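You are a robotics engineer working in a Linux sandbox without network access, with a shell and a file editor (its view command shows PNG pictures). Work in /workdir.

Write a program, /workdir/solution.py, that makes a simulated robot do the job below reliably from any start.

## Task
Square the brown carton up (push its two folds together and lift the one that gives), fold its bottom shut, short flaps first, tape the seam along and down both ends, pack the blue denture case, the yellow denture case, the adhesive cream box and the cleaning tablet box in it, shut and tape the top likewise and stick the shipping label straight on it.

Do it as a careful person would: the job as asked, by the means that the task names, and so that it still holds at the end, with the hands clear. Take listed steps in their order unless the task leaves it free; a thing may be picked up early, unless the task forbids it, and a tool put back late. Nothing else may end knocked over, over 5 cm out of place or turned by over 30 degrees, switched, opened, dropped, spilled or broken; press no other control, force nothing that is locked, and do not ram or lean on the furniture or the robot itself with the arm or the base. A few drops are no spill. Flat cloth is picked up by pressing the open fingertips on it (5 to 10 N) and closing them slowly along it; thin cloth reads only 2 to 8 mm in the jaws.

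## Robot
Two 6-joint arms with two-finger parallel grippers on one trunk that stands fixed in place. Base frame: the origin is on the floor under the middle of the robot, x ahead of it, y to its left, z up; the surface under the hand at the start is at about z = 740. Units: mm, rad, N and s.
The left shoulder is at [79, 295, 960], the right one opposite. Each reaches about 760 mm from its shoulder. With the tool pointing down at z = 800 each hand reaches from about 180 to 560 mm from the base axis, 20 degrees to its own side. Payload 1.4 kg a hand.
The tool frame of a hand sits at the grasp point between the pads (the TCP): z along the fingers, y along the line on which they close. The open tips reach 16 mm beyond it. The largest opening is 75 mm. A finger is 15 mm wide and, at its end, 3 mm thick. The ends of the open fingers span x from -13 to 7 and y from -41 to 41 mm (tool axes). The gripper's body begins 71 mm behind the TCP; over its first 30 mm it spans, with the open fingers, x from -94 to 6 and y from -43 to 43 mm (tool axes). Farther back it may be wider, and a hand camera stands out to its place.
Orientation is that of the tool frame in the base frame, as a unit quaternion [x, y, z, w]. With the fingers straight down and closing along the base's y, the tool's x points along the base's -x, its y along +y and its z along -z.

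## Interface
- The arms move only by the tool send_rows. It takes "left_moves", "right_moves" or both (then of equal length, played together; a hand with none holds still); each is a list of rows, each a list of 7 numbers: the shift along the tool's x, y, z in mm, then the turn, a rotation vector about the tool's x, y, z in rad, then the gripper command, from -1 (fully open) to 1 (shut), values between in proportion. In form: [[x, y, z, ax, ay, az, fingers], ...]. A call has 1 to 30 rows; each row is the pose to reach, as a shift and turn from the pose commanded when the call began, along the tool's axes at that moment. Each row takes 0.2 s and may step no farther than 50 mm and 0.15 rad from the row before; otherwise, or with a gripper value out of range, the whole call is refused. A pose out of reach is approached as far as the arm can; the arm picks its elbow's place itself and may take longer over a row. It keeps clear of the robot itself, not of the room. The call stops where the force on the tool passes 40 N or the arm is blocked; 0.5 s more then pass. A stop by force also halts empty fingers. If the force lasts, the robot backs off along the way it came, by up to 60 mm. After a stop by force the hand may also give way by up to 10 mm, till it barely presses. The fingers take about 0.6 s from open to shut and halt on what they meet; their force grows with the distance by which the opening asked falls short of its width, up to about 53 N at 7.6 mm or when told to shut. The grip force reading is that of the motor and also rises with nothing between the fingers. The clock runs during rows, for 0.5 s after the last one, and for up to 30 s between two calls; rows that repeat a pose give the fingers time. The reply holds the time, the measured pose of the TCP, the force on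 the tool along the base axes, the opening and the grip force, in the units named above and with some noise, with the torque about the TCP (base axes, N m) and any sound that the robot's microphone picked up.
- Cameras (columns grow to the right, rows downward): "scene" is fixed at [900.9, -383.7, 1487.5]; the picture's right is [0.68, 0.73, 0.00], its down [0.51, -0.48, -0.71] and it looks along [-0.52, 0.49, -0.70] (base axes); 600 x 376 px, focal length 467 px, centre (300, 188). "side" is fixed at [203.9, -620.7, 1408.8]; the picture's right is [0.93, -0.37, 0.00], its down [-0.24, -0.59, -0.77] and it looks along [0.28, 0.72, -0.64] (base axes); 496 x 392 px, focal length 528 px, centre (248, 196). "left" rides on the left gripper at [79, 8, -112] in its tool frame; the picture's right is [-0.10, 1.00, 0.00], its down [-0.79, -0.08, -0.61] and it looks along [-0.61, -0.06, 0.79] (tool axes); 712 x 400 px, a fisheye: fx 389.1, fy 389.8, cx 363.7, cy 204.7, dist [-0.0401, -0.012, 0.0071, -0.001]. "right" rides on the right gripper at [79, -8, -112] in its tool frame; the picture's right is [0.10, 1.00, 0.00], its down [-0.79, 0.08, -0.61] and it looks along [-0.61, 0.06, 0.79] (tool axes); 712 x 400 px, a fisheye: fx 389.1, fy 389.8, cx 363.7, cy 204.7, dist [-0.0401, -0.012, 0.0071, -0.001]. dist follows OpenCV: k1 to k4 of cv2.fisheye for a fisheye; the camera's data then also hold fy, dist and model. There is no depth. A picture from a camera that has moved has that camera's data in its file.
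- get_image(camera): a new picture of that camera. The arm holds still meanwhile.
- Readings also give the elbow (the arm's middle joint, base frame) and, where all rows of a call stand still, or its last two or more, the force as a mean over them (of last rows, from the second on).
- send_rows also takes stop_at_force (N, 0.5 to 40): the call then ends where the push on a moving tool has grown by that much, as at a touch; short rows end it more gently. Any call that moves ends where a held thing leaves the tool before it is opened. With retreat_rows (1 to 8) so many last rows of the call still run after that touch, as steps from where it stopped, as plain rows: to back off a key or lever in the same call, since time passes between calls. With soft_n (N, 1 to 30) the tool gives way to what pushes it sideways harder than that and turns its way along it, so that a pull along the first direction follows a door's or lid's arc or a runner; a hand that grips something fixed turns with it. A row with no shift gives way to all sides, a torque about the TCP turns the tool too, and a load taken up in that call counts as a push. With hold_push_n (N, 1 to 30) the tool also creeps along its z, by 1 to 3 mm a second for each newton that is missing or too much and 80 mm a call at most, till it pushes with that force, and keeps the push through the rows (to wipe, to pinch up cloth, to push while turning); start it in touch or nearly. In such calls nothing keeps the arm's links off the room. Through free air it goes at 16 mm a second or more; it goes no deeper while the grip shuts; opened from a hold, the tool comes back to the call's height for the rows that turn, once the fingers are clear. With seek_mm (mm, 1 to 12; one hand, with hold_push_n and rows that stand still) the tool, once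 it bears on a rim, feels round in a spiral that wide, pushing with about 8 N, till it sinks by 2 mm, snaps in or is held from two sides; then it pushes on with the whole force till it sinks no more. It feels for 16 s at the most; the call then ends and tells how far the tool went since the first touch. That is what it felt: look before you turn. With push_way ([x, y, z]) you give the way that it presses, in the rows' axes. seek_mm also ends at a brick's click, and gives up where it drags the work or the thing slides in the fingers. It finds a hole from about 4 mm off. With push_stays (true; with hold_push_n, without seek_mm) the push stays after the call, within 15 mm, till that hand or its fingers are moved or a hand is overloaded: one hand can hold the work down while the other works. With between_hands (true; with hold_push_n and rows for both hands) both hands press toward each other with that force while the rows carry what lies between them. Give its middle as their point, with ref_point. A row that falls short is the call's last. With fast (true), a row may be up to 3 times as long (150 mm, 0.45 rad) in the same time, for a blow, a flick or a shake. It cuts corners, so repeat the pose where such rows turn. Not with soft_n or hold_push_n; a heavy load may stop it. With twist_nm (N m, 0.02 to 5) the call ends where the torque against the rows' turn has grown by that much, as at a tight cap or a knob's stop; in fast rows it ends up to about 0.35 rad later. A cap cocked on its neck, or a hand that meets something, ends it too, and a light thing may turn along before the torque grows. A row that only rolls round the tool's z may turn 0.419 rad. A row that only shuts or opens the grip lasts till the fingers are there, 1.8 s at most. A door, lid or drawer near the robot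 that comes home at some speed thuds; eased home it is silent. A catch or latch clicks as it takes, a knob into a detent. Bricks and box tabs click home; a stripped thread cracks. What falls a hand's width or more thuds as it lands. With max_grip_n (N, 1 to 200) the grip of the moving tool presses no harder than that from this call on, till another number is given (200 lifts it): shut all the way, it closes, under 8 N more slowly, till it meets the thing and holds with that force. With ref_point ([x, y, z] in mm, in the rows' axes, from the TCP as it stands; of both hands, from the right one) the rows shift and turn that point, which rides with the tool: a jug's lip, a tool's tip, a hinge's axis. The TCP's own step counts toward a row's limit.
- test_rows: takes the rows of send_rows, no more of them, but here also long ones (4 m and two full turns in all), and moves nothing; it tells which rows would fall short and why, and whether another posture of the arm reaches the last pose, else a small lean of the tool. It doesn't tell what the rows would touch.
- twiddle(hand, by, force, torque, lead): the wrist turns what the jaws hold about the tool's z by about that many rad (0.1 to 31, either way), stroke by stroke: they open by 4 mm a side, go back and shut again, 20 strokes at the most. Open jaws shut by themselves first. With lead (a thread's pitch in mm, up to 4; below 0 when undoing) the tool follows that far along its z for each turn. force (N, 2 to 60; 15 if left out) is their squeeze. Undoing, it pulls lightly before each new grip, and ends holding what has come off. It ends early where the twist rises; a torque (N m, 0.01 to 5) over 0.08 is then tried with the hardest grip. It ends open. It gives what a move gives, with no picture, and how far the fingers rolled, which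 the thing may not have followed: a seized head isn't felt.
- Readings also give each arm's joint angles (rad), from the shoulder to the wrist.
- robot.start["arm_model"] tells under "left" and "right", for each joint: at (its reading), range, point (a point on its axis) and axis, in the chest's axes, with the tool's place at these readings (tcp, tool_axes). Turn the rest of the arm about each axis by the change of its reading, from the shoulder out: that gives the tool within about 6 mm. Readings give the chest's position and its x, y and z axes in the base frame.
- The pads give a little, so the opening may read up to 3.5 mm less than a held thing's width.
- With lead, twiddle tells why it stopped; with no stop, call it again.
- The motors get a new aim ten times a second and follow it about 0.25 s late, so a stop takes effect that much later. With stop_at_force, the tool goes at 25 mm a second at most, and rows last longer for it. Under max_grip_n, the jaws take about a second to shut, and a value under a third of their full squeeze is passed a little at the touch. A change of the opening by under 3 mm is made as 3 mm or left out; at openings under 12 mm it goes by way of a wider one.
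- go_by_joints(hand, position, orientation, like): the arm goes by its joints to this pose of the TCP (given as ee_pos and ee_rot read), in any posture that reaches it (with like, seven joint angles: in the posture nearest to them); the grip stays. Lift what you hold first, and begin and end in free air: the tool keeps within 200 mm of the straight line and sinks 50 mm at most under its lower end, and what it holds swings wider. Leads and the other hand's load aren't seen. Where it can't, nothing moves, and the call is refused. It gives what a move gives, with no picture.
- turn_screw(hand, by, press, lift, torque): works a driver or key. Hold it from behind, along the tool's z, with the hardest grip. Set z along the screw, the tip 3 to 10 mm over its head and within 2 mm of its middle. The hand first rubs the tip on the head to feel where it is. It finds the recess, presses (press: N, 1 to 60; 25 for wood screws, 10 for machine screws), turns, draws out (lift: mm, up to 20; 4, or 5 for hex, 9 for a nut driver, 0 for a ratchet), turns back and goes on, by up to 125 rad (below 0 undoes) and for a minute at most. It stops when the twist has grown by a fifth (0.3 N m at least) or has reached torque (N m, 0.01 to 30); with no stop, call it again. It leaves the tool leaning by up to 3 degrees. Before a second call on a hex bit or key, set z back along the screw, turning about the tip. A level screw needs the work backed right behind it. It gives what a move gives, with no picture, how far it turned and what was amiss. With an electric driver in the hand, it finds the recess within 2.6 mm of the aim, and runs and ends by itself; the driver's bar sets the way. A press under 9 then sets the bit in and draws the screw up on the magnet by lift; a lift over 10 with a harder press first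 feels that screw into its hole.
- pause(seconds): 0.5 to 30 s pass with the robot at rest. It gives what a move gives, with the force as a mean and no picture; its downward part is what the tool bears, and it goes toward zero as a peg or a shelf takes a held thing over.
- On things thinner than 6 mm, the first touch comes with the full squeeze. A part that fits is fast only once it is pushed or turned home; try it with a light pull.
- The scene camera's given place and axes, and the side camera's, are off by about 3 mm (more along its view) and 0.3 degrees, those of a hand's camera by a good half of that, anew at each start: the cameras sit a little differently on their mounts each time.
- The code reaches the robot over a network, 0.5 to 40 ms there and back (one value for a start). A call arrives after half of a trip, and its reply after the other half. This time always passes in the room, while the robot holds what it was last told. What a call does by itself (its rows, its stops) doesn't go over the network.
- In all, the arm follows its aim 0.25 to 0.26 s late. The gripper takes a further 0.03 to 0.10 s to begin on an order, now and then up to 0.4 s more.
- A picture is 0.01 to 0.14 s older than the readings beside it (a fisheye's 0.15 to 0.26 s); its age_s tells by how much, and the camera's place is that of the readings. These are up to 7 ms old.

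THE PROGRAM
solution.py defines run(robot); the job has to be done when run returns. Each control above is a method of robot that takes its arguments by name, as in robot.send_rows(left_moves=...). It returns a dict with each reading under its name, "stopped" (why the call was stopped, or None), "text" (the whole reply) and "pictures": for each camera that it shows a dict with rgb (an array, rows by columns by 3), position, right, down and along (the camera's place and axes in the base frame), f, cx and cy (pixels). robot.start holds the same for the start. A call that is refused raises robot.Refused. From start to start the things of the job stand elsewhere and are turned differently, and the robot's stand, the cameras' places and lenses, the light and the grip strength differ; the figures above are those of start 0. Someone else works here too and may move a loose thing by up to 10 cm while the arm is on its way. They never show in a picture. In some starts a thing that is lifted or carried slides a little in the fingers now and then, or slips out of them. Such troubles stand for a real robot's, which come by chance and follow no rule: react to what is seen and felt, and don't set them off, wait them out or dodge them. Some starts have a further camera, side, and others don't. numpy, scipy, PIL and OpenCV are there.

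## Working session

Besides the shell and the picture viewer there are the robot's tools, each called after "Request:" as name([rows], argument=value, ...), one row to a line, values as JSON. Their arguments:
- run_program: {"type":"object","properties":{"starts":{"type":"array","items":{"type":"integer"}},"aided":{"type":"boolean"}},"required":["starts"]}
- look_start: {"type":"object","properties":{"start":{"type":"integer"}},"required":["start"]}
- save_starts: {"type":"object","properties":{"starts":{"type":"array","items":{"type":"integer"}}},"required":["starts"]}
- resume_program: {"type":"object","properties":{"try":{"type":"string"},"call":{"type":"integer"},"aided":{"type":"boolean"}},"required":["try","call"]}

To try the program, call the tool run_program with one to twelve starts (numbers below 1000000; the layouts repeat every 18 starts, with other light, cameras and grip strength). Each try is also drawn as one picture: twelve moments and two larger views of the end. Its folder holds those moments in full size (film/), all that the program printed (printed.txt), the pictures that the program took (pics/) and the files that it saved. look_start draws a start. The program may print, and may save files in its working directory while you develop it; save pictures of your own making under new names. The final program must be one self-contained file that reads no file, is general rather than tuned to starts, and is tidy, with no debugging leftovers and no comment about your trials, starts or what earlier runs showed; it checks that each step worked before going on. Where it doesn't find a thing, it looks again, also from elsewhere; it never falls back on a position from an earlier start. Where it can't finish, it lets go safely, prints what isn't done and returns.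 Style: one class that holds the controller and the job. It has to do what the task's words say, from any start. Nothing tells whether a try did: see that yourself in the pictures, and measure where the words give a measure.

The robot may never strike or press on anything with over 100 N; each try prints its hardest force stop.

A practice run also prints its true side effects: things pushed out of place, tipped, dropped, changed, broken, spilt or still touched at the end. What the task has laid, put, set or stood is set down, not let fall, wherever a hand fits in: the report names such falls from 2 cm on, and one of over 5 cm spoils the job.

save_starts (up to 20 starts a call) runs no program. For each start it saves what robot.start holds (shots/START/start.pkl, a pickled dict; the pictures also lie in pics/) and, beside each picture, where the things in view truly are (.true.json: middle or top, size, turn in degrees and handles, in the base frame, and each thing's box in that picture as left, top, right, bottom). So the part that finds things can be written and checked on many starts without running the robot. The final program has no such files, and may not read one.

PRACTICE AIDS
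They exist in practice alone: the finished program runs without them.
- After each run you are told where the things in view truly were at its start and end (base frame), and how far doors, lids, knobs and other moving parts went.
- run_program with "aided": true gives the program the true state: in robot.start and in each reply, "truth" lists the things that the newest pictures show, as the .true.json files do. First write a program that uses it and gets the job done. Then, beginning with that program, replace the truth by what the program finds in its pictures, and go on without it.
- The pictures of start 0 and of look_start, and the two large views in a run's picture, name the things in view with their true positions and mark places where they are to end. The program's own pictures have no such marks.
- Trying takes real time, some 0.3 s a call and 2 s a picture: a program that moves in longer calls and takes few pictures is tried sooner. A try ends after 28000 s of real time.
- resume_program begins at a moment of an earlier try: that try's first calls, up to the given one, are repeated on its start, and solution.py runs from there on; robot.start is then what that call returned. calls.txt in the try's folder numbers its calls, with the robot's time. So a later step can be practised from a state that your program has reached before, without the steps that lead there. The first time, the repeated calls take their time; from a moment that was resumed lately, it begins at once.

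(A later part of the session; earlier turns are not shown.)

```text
truly, at the start (base frame, mm): brown carton middle [288.0, 381.0, 742.0], turned -59.0 degrees; blue denture case middle [419.0, 524.0, 758.0], turned -60.0 degrees; brown carton inside top [252.0, 359.0, 813.0], turned -59.0 degrees; yellow denture case middle [497.0, 419.0, 758.0], turned -50.0 degrees; adhesive cream box middle [444.0, 98.0, 752.0], turned -81.0 degrees; cleaning tablet box middle [572.0, 327.0, 757.0], turned 71.0 degrees; shipping label middle [563.0, 124.0, 815.0], turned -70.0 degrees; red tape gun middle [197.0, 561.0, 769.0], turned 45.0 degrees; brown carton left wall middle [275.0, 402.0, 748.0], turned to 2.0 degrees (shut 90.0, open 0.0); brown carton left bottom flap middle [206.0, 361.0, 748.0], turned to 0.0 degrees (shut 90.0, open 0.0); brown carton left top flap middle [343.0, 444.0, 748.0], turned to 0.0 degrees (shut 90.0, open 0.0); brown carton front bottom flap middle [216.0, 337.0, 742.0], turned to 0.0 degrees (shut 90.0, open 0.0); brown carton front top flap middle [359.0, 424.0, 742.0], turned to 0.0 degrees (shut 90.0, open 0.0); door lever middle [-189.0, 413.0, 1021.0], turned to -0.0 degrees (shut 0.0, open 40.0); brown carton back wall middle [360.0, 261.0, 751.0], turned to 178.0 degrees (shut 90.0, open 0.0); brown carton back bottom flap middle [289.0, 218.0, 751.0], turned to 0.0 degrees (shut 90.0, open 0.0)
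truly, at the end (base frame, mm): brown carton middle [300.0, 278.0, 839.0], turned -56.0 degrees; blue denture case middle [419.0, 524.0, 758.0], turned -60.0 degrees; yellow denture case middle [497.0, 419.0, 758.0], turned -50.0 degrees; adhesive cream box middle [444.0, 98.0, 752.0], turned -81.0 degrees; cleaning tablet box middle [572.0, 327.0, 757.0], turned 71.0 degrees; shipping label middle [563.0, 124.0, 815.0], turned -70.0 degrees; brown carton right top flap middle [274.0, 173.0, 935.0], turned to 0.0 degrees (shut 90.0, open 0.0); brown carton right wall middle [341.0, 217.0, 935.0], turned to 89.7 degrees (shut 90.0, open 0.0); red tape gun middle [195.0, 575.0, 769.0], turned 49.0 degrees; brown carton front top flap middle [231.0, 230.0, 839.0], turned to 1.0 degrees (shut 90.0, open 0.0); brown carton back top flap middle [311.0, 112.0, 838.0], turned to 0.2 degrees (shut 90.0, open 0.0); brown carton front bottom flap middle [360.0, 275.0, 838.0], turned to 90.2 degrees (shut 90.0, open 0.0); brown carton back wall middle [380.0, 158.0, 838.0], turned to 90.3 degrees (shut 90.0, open 0.0); brown carton back bottom flap middle [401.0, 215.0, 839.0], turned to 89.3 degrees (shut 90.0, open 0.0); brown carton left top flap middle [274.0, 174.0, 742.0], turned to 0.7 degrees (shut 90.0, open 0.0); brown carton left wall middle [340.0, 218.0, 742.0], turned to 89.7 degrees (shut 90.0, open 0.0)
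truly, parts that move: brown carton left wall turns from 90 (shut) to 0 (open) degrees: 2 at the start, 2 to 135 on the way, 89.7 at the end; brown carton left bottom flap turns from 90 (shut) to 0 (open) degrees: 0 at the start, 0 to 125.5 on the way, 89.9 at the end; brown carton left top flap turns from 90 (shut) to 0 (open) degrees: 0 at the start, -0.5 to 1.2 on the way, 0.7 at the end; brown carton front bottom flap turns from 90 (shut) to 0 (open) degrees: 0 at the start, -41.1 to 90.4 on the way, 90.2 at the end; brown carton front top flap turns from 90 (shut) to 0 (open) degrees: 0 at the start, -3.4 to 3.7 on the way, 1 at the end; door lever turns from 0 (shut) to 40 (open) degrees: -0 at the start, -0 to -0 on the way, -0 at the end; brown carton back wall turns from 90 (shut) to 0 (open) degrees: 178 at the start, 45 to 178 on the way, 90.3 at the end; brown carton back bottom flap turns from 90 (shut) to 0 (open) degrees: 0 at the start, -44 to 89.4 on the way, 89.3 at the end
Not done, as the left arm is stopped on its way: turning it over, packing it, shutting and taping its top, sticking the label on

start 157: the program ran to its end; ended at 1690 s after 1188 calls; force stops 0; side effects: none; picture: runs/096_start157/film.png
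truly, at the start (base frame, mm): blue denture case middle [607.0, 268.0, 758.0], turned -48.0 degrees; brown carton inside top [363.0, 169.0, 813.0], turned -82.0 degrees; yellow denture case middle [635.0, 147.0, 758.0], turned -91.0 degrees; adhesive cream box middle [548.0, -145.0, 752.0], turned 93.0 degrees; cleaning tablet box middle [643.0, 51.0, 757.0], turned 2.0 degrees; shipping label middle [632.0, -140.0, 815.0], turned -106.0 degrees; brown carton left bottom flap middle [322.0, 189.0, 748.0], turned to 0.0 degrees (shut 90.0, open 0.0); brown carton front bottom flap middle [322.0, 164.0, 742.0], turned to 0.0 degrees (shut 90.0, open 0.0); brown carton left wall middle [401.0, 200.0, 748.0], turned to 2.0 degrees (shut 90.0, open 0.0); brown carton left top flap middle [480.0, 211.0, 748.0], turned to 0.0 degrees (shut 90.0, open 0.0); brown carton front top flap middle [488.0, 186.0, 742.0], turned to 0.0 degrees (shut 90.0, open 0.0); brown carton back bottom flap middle [340.0, 25.0, 751.0], turned to 0.0 degrees (shut 90.0, open 0.0); brown carton back wall middle [424.0, 36.0, 751.0], turned to 178.0 degrees (shut 90.0, open 0.0); brown carton right bottom flap middle [348.0, 1.0, 744.0], turned to -0.0 degrees (shut 90.0, open 0.0); brown carton right wall middle [427.0, 11.0, 744.0], turned to 2.0 degrees (shut 90.0, open 0.0); brown carton back top flap middle [507.0, 48.0, 751.0], turned to 0.0 degrees (shut 90.0, open 0.0)
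truly, at the end (base frame, mm): brown carton middle [391.0, 110.0, 790.0], turned 26.0 degrees; shipping label middle [427.0, 43.0, 840.0], turned -65.0 degrees; red tape gun middle [505.0, 454.0, 769.0], turned 9.0 degrees; brown carton front top flap middle [406.0, 78.0, 838.0], turned to 90.3 degrees (shut 90.0, open 0.0); brown carton right top flap middle [477.0, 72.0, 834.0], turned to 89.9 degrees (shut 90.0, open 0.0); brown carton right wall middle [510.0, 87.0, 790.0], turned to 89.8 degrees (shut 90.0, open 0.0); brown carton left top flap middle [367.0, 19.0, 834.0], turned to 89.9 degrees (shut 90.0, open 0.0); brown carton back top flap middle [438.0, 13.0, 838.0], turned to 90.3 degrees (shut 90.0, open 0.0); brown carton left wall middle [335.0, 3.0, 790.0], turned to 89.8 degrees (shut 90.0, open 0.0); brown carton back wall middle [454.0, -19.0, 790.0], turned to 90.2 degrees (shut 90.0, open 0.0); door lever middle [92.0, 557.0, 1021.0], turned to -0.0 degrees (shut 0.0, open 40.0); carton leaflet middle [802.0, 237.0, 873.0], turned -88.0 degrees
truly, parts that move: brown carton left bottom flap turns from 90 (shut) to 0 (open) degrees: 0 at the start, -0.3 to 123.3 on the way, 89.7 at the end; brown carton front bottom flap turns from 90 (shut) to 0 (open) degrees: 0 at the start, -40.4 to 90.3 on the way, 90 at the end; brown carton left wall turns from 90 (shut) to 0 (open) degrees: 2 at the start, 2 to 135 on the way, 89.8 at the end; brown carton left top flap turns from 90 (shut) to 0 (open) degrees: 0 at the start, 0 to 124.3 on the way, 89.9 at the end; brown carton front top flap turns from 90 (shut) to 0 (open) degrees: 0 at the start, -40.3 to 90.3 on the way, 90.3 at the end; brown carton back bottom flap turns from 90 (shut) to 0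 (open) degrees: 0 at the start, -40.4 to 90.2 on the way, 90 at the end; brown carton back wall turns from 90 (shut) to 0 (open) degrees: 178 at the start, 45 to 178 on the way, 90.2 at the end; brown carton right bottom flap turns from 90 (shut) to 0 (open) degrees: -0 at the start, -0 to 123 on the way, 89.7 at the end

start 159: the program ran to its end; ended at 1390 s after 1045 calls; force stops 0; side effects: none; picture: runs/096_start159/film.png
truly, at the start (base frame, mm): blue denture case middle [500.0, 223.0, 758.0], turned -108.0 degrees; brown carton inside top [260.0, 135.0, 813.0], turned -83.0 degrees; yellow denture case middle [506.0, 123.0, 758.0], turned 10.0 degrees; adhesive cream box middle [371.0, -131.0, 752.0], turned 11.0 degrees; cleaning tablet box middle [504.0, -69.0, 757.0], turned 49.0 degrees; shipping label middle [497.0, -210.0, 815.0], turned -112.0 degrees; brown carton back wall middle [318.0, 1.0, 751.0], turned to 178.0 degrees (shut 90.0, open 0.0); brown carton back bottom flap middle [235.0, -9.0, 751.0], turned to 0.0 degrees (shut 90.0, open 0.0); brown carton back top flap middle [402.0, 11.0, 751.0], turned to 0.0 degrees (shut 90.0, open 0.0); brown carton left wall middle [299.0, 165.0, 748.0], turned to 2.0 degrees (shut 90.0, open 0.0); brown carton left bottom flap middle [219.0, 155.0, 748.0], turned to 0.0 degrees (shut 90.0, open 0.0); brown carton left top flap middle [378.0, 174.0, 748.0], turned to 0.0 degrees (shut 90.0, open 0.0); brown carton front bottom flap middle [218.0, 130.0, 742.0], turned to 0.0 degrees (shut 90.0, open 0.0); brown carton front top flap middle [385.0, 150.0, 742.0], turned to 0.0 degrees (shut 90.0, open 0.0); label feeder middle [521.0, -220.0, 777.0], turned -112.0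 degrees; red tape gun middle [355.0, 354.0, 769.0], turned 4.0 degrees
truly, at the end (base frame, mm): brown carton middle [377.0, 99.0, 790.0], turned 19.0 degrees; shipping label middle [405.0, 30.0, 840.0], turned -72.0 degrees; red tape gun middle [355.0, 355.0, 769.0], turned 4.0 degrees; brown carton front top flap middle [389.0, 65.0, 838.0], turned to 90.3 degrees (shut 90.0, open 0.0); brown carton left top flap middle [344.0, 12.0, 834.0], turned to 89.9 degrees (shut 90.0, open 0.0); brown carton left wall middle [310.0, -1.0, 790.0], turned to 88.9 degrees (shut 90.0, open 0.0); brown carton back top flap middle [415.0, -3.0, 838.0], turned to 90.1 degrees (shut 90.0, open 0.0); brown carton right top flap middle [460.0, 51.0, 834.0], turned to 89.9 degrees (shut 90.0, open 0.0); brown carton right wall middle [493.0, 63.0, 790.0], turned to 88.9 degrees (shut 90.0, open 0.0); brown carton back wall middle [426.0, -36.0, 790.0], turned to 91.1 degrees (shut 90.0, open 0.0); door lever middle [-25.0, 502.0, 1021.0], turned to -0.0 degrees (shut 0.0, open 40.0)
truly, parts that move: brown carton back wall turns from 90 (shut) to 0 (open) degrees: 178 at the start, 45 to 178 on the way, 91.1 at the end; brown carton back bottom flap turns from 90 (shut) to 0 (open) degrees: 0 at the start, -40.1 to 90 on the way, 90 at the end; brown carton back top flap turns from 90 (shut) to 0 (open) degrees: 0 at the start, -41.2 to 90.1 on the way, 90.1 at the end; brown carton left wall turns from 90 (shut) to 0 (open) degrees: 2 at the start, 2 to 135 on the way, 88.9 at the end; brown carton left bottom flap turns from 90 (shut) to 0 (open) degrees: 0 at the start, 0 to 126.2 on the way, 89.7 at the end; brown carton left top flap turns from 90 (shut) to 0 (open)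 degrees: 0 at the start, 0 to 122.9 on the way, 89.9 at the end; brown carton front bottom flap turns from 90 (shut) to 0 (open) degrees: 0 at the start, -41 to 90.4 on the way, 90 at the end; brown carton front top flap turns from 90 (shut) to 0 (open) degrees: 0 at the start, -39.2 to 90.3 on the way, 90.3 at the end
```

```bash
cd /workdir; python3 dg.py 096
```

```text
== 144 (L0): Sq91 {MOVED 93 cleaning tablet box [ 48. -32. 0.] 0 [423, 98]} G143 Up165 |L187 sh187 mv187 sp205 lo249 ho304 g326 t339 <2/3/8/2/0S> Tu436 Tu464 {MOVED 486 brown carton [ 7. -12. 0.] -3 [238, 310]} sp491 T506 Y540 mv540 Y590 B621 B654 C685 |L713 sh713 mv713 lo757 ho812 g834 t847 <2/2/8/2/1SS> La945 rg1045 END1074
== 145 (L1): Sq91 G146 Up168 |L191 sh191 mv191 sp209 lo253 ho308 g330 t343 <2/2/0S/1/1S> ho442 g464 t477 <2/3/7/2/0S> Tu575 Tu603 {MOVED 625 brown carton [ 21. -24. 0.] -5 [228, 311]} sp630 Y645 mv645 B691 B724 T758 T805 C836 |L865 sh865 mv865 lo909 ho964 g986 t999 <2/2/8/2/0S> La1096 rg1197 END1226
== 146 (L2): Sq91 {121 stopped in row 1 (right hand): the arm was blocked (hand on something } Sq132 {161 stopped in row 1 (right hand): the arm was blocked (hand on something } Sq172 Sq206 G257 Up279 {MOVED 294 brown carton [ 12. 15. -10.] -8 [360, 240]} |L301 sh301 mv301 sp319 lo365 ho423 g445 t458 <2/3/8/2/0S> Tu556 Tu585 {MOVED 607 brown carton [ 21. -11. 0.] -7 [228, 303]} sp612 B627 {MOVED 628 blue denture case [-15. 59. 0.] 1 [84, 528]} Y662 mv662 T710 C742 |L773 sh773 mv773 lo817 ho872 g894 t908 <2/2/7/2/1SS> ho1006 g1028 t1042 <2/3/8/2/1S> La1140 rg1242 END1271
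== 147 (L3): Sq91 {MOVED 138 brown carton [ 4. -14. 0.] -1 [292, 238]} G145 Up167 |L190 sh190 mv190 sp208 lo250 ho305 g328 t341 <2/2/8/2/0S> Tu438 Tu467 sp495 B510 {MOVED 515 blue denture case [-22. -22. 0.] 0 [75, 542]} {MOVED 516 blue denture case [-29. -28. 0.] 1 [72, 516]} {MOVED 522 blue denture case [ -8. -24. 0.] 16 [72, 484]} {MISSED 1.0} Y538 B578 mv578 T625 mv625 {MISSED 74.2} T669 {678 the left upper arm leant on something, up to 11 N} {679 the left upper arm leant on something, up to 10 N} T704 C736 |L766 sh766 mv766 lo812 ho867 g889 t903 <2/3/8/2/0S> La1002 rg1102 END1131
== 148 (L4): Sq91 G144 Up166 |L189 sh189 mv189 sp207 lo251 ho307 g329 t342 <1/3/2S/3/8/2/1S> Tu469 Tu497 sp524 Y539 mv539 Y588 T618 mv618 T667 B698 mv698 B748 C779 |L808 sh808 mv808 lo855 ho910 g932 {941 stopped in row 1 (left hand): the force on the tool passed its limit a} t947 <2/3/8/2/1SS> La1044 rg1144 END1173
== 151 (L7): Sq90 G146 Up168 |L191 sh191 mv191 sp209 lo251 ho306 g328 t341 <2/2/8/1/1S> Tu438 Tu466 {MOVED 488 brown carton [ 4. -23. 0.] 0 [226, 306]} sp493 T508 B538 mv538 B588 {MOVED 593 blue denture case [-24. -43. 0.] -2 [80, 539]} {MOVED 594 blue denture case [ -9. -16. 0.] 0 [93, 496]} {MISSED 0.0} B615 Y645 mv645 {MISSED 75.0} {MOVED 674 yellow denture case [-41. -5. 0.] -16 [434, 61]} Y688 C719 |L747 sh747 mv747 lo791 ho846 g868 t881 <2/2/8/2/1S> La978 rg1079 END1108
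== 152 (L8): Sq91 G143 Up165 |L188 sh188 mv188 sp206 lo250 ho305 g327 t340 <2/2/8/2/1S> Tu437 Tu465 sp493 T508 B539 Y570 C599 |L628 sh628 mv628 lo672 ho727 g749 t763 <2/3/8/2/2SS> La862 rg963 END992
== 153 (L9): Sq91 G144 Up166 |L189 sh189 mv189 sp207 lo249 ho304 g327 t340 <2/3/8/2/1S> Tu437 {MOVED 460 brown carton [ 16. -12. 0.] -6 [228, 278]} Tu465 {MOVED 487 brown carton [-1. 24. 0.] 0 [241, 272]} sp492 B507 mv507 B558 T588 T620 Y650 Y684 C716 |L746 sh746 mv746 lo790 ho846 g868 t881 <2/2/8/2/1SS> La979 rg1080 END1109
== 156 (L12): Sq92 G147 Up169 |L192 sh192 mv192 sp210 lo252 ho309 g331 t345 <1/3S/2S/3/8/1/1S> Tu476 Tu505 
   !!556 TROUBLE the carton isn't found
   
   !!590 TROUBLE the carton isn't found
   
   !!624 TROUBLE the carton isn't found
   
   !!658 TROUBLE the carton isn't found
   
   !!662 FAILED the carton isn't found
   rg662 END691
== 157 (L13): Sq91 Sq130 G185 Up207 |L230 sh230 mv230 sp248 lo294 ho350 g372 t385 <2/2/8/2/1S> Tu482 {MOVED 506 brown carton [-14. 19. 0.] 6 [238, 258]} Tu511 {MOVED 533 brown carton [ 21. -20. 0.] -5 [220, 308]} sp538 B553 Y583 mv583 Y633 T665 mv665 T716 C747 mv747 C797 |L828 sh828 mv828 lo873 ho928 g950 t963 <2/3/8/1/2SS> La1060 rg1159 END1188
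== 159 (L15): Sq91 G145 Up167 |L190 sh190 mv190 sp208 lo252 ho308 g330 t343 <1/2/1/3S/8/2/0S> Tu471 Tu500 {MOVED 522 brown carton [-1. 20. 0.] 1 [245, 299]} sp527 B542 Y572 mv572 T623 C653 |L682 sh682 mv682 lo726 ho781 g803 t816 <2/2/8/2/1SS> La915 rg1016 END1045
== 174 (L12): Sq91 Sq127 {MOVED 167 brown carton [ -4. -13. 0.] -3 [290, 241]} G174 Up196 |L219 sh219 mv219 sp237 lo281 ho339 {BLOCKED 350 26.4} g361 t375 <2/3/7/2/1S> Tu475 Tu503 {506 left hand out of reach, approached as far as the arm can: row 13 (row } {508 left hand out of reach, approached as far as the arm can: row 3 (row 3} 
   !!509 TROUBLE the left arm is stopped on its way
   {513 left hand out of reach, approached as far as the arm can: row 1 (row 1} Tu524 {527 left hand out of reach, approached as far as the arm can: row 7 (row 7} {529 left hand out of reach, approached as far as the arm can: row 3 (row 3} 
   !!530 TROUBLE the left arm is stopped on its way
   Tu543 {546 left hand out of reach, approached as far as the arm can: row 14 (row } {548 left hand out of reach, approached as far as the arm can: row 2 (row 2} 
   !!549 TROUBLE the left arm is stopped on its way
   {553 left hand out of reach, approached as far as the arm can: row 1 (row 1} Tu563 {566 left hand out of reach, approached as far as the arm can: row 9 (row 9} {568 left hand out of reach, approached as far as the arm can: row 3 (row 3} 
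   !!569 TROUBLE the left arm is stopped on its way
   
   !!575 FAILED the left arm is stopped on its way
   rg575 END604
```

```bash
cd /workdir && ls f/ && wc -l f/*
```

```text
00_head.py
05_things.py
10_see.py
20_arm.py
30_look.py
35_find.py
40_square.py
50_close.py
55_turn.py
60_gun.py
70_pack.py
80_label.py
85_job.py
dev0.py
dev1.py
   265 f/00_head.py
   190 f/05_things.py
   122 f/10_see.py
   293 f/20_arm.py
   163 f/30_look.py
   119 f/35_find.py
   160 f/40_square.py
   224 f/50_close.py
    63 f/55_turn.py
   174 f/60_gun.py
   153 f/70_pack.py
   102 f/80_label.py
    49 f/85_job.py
    31 f/dev0.py
    82 f/dev1.py
  2190 total
```

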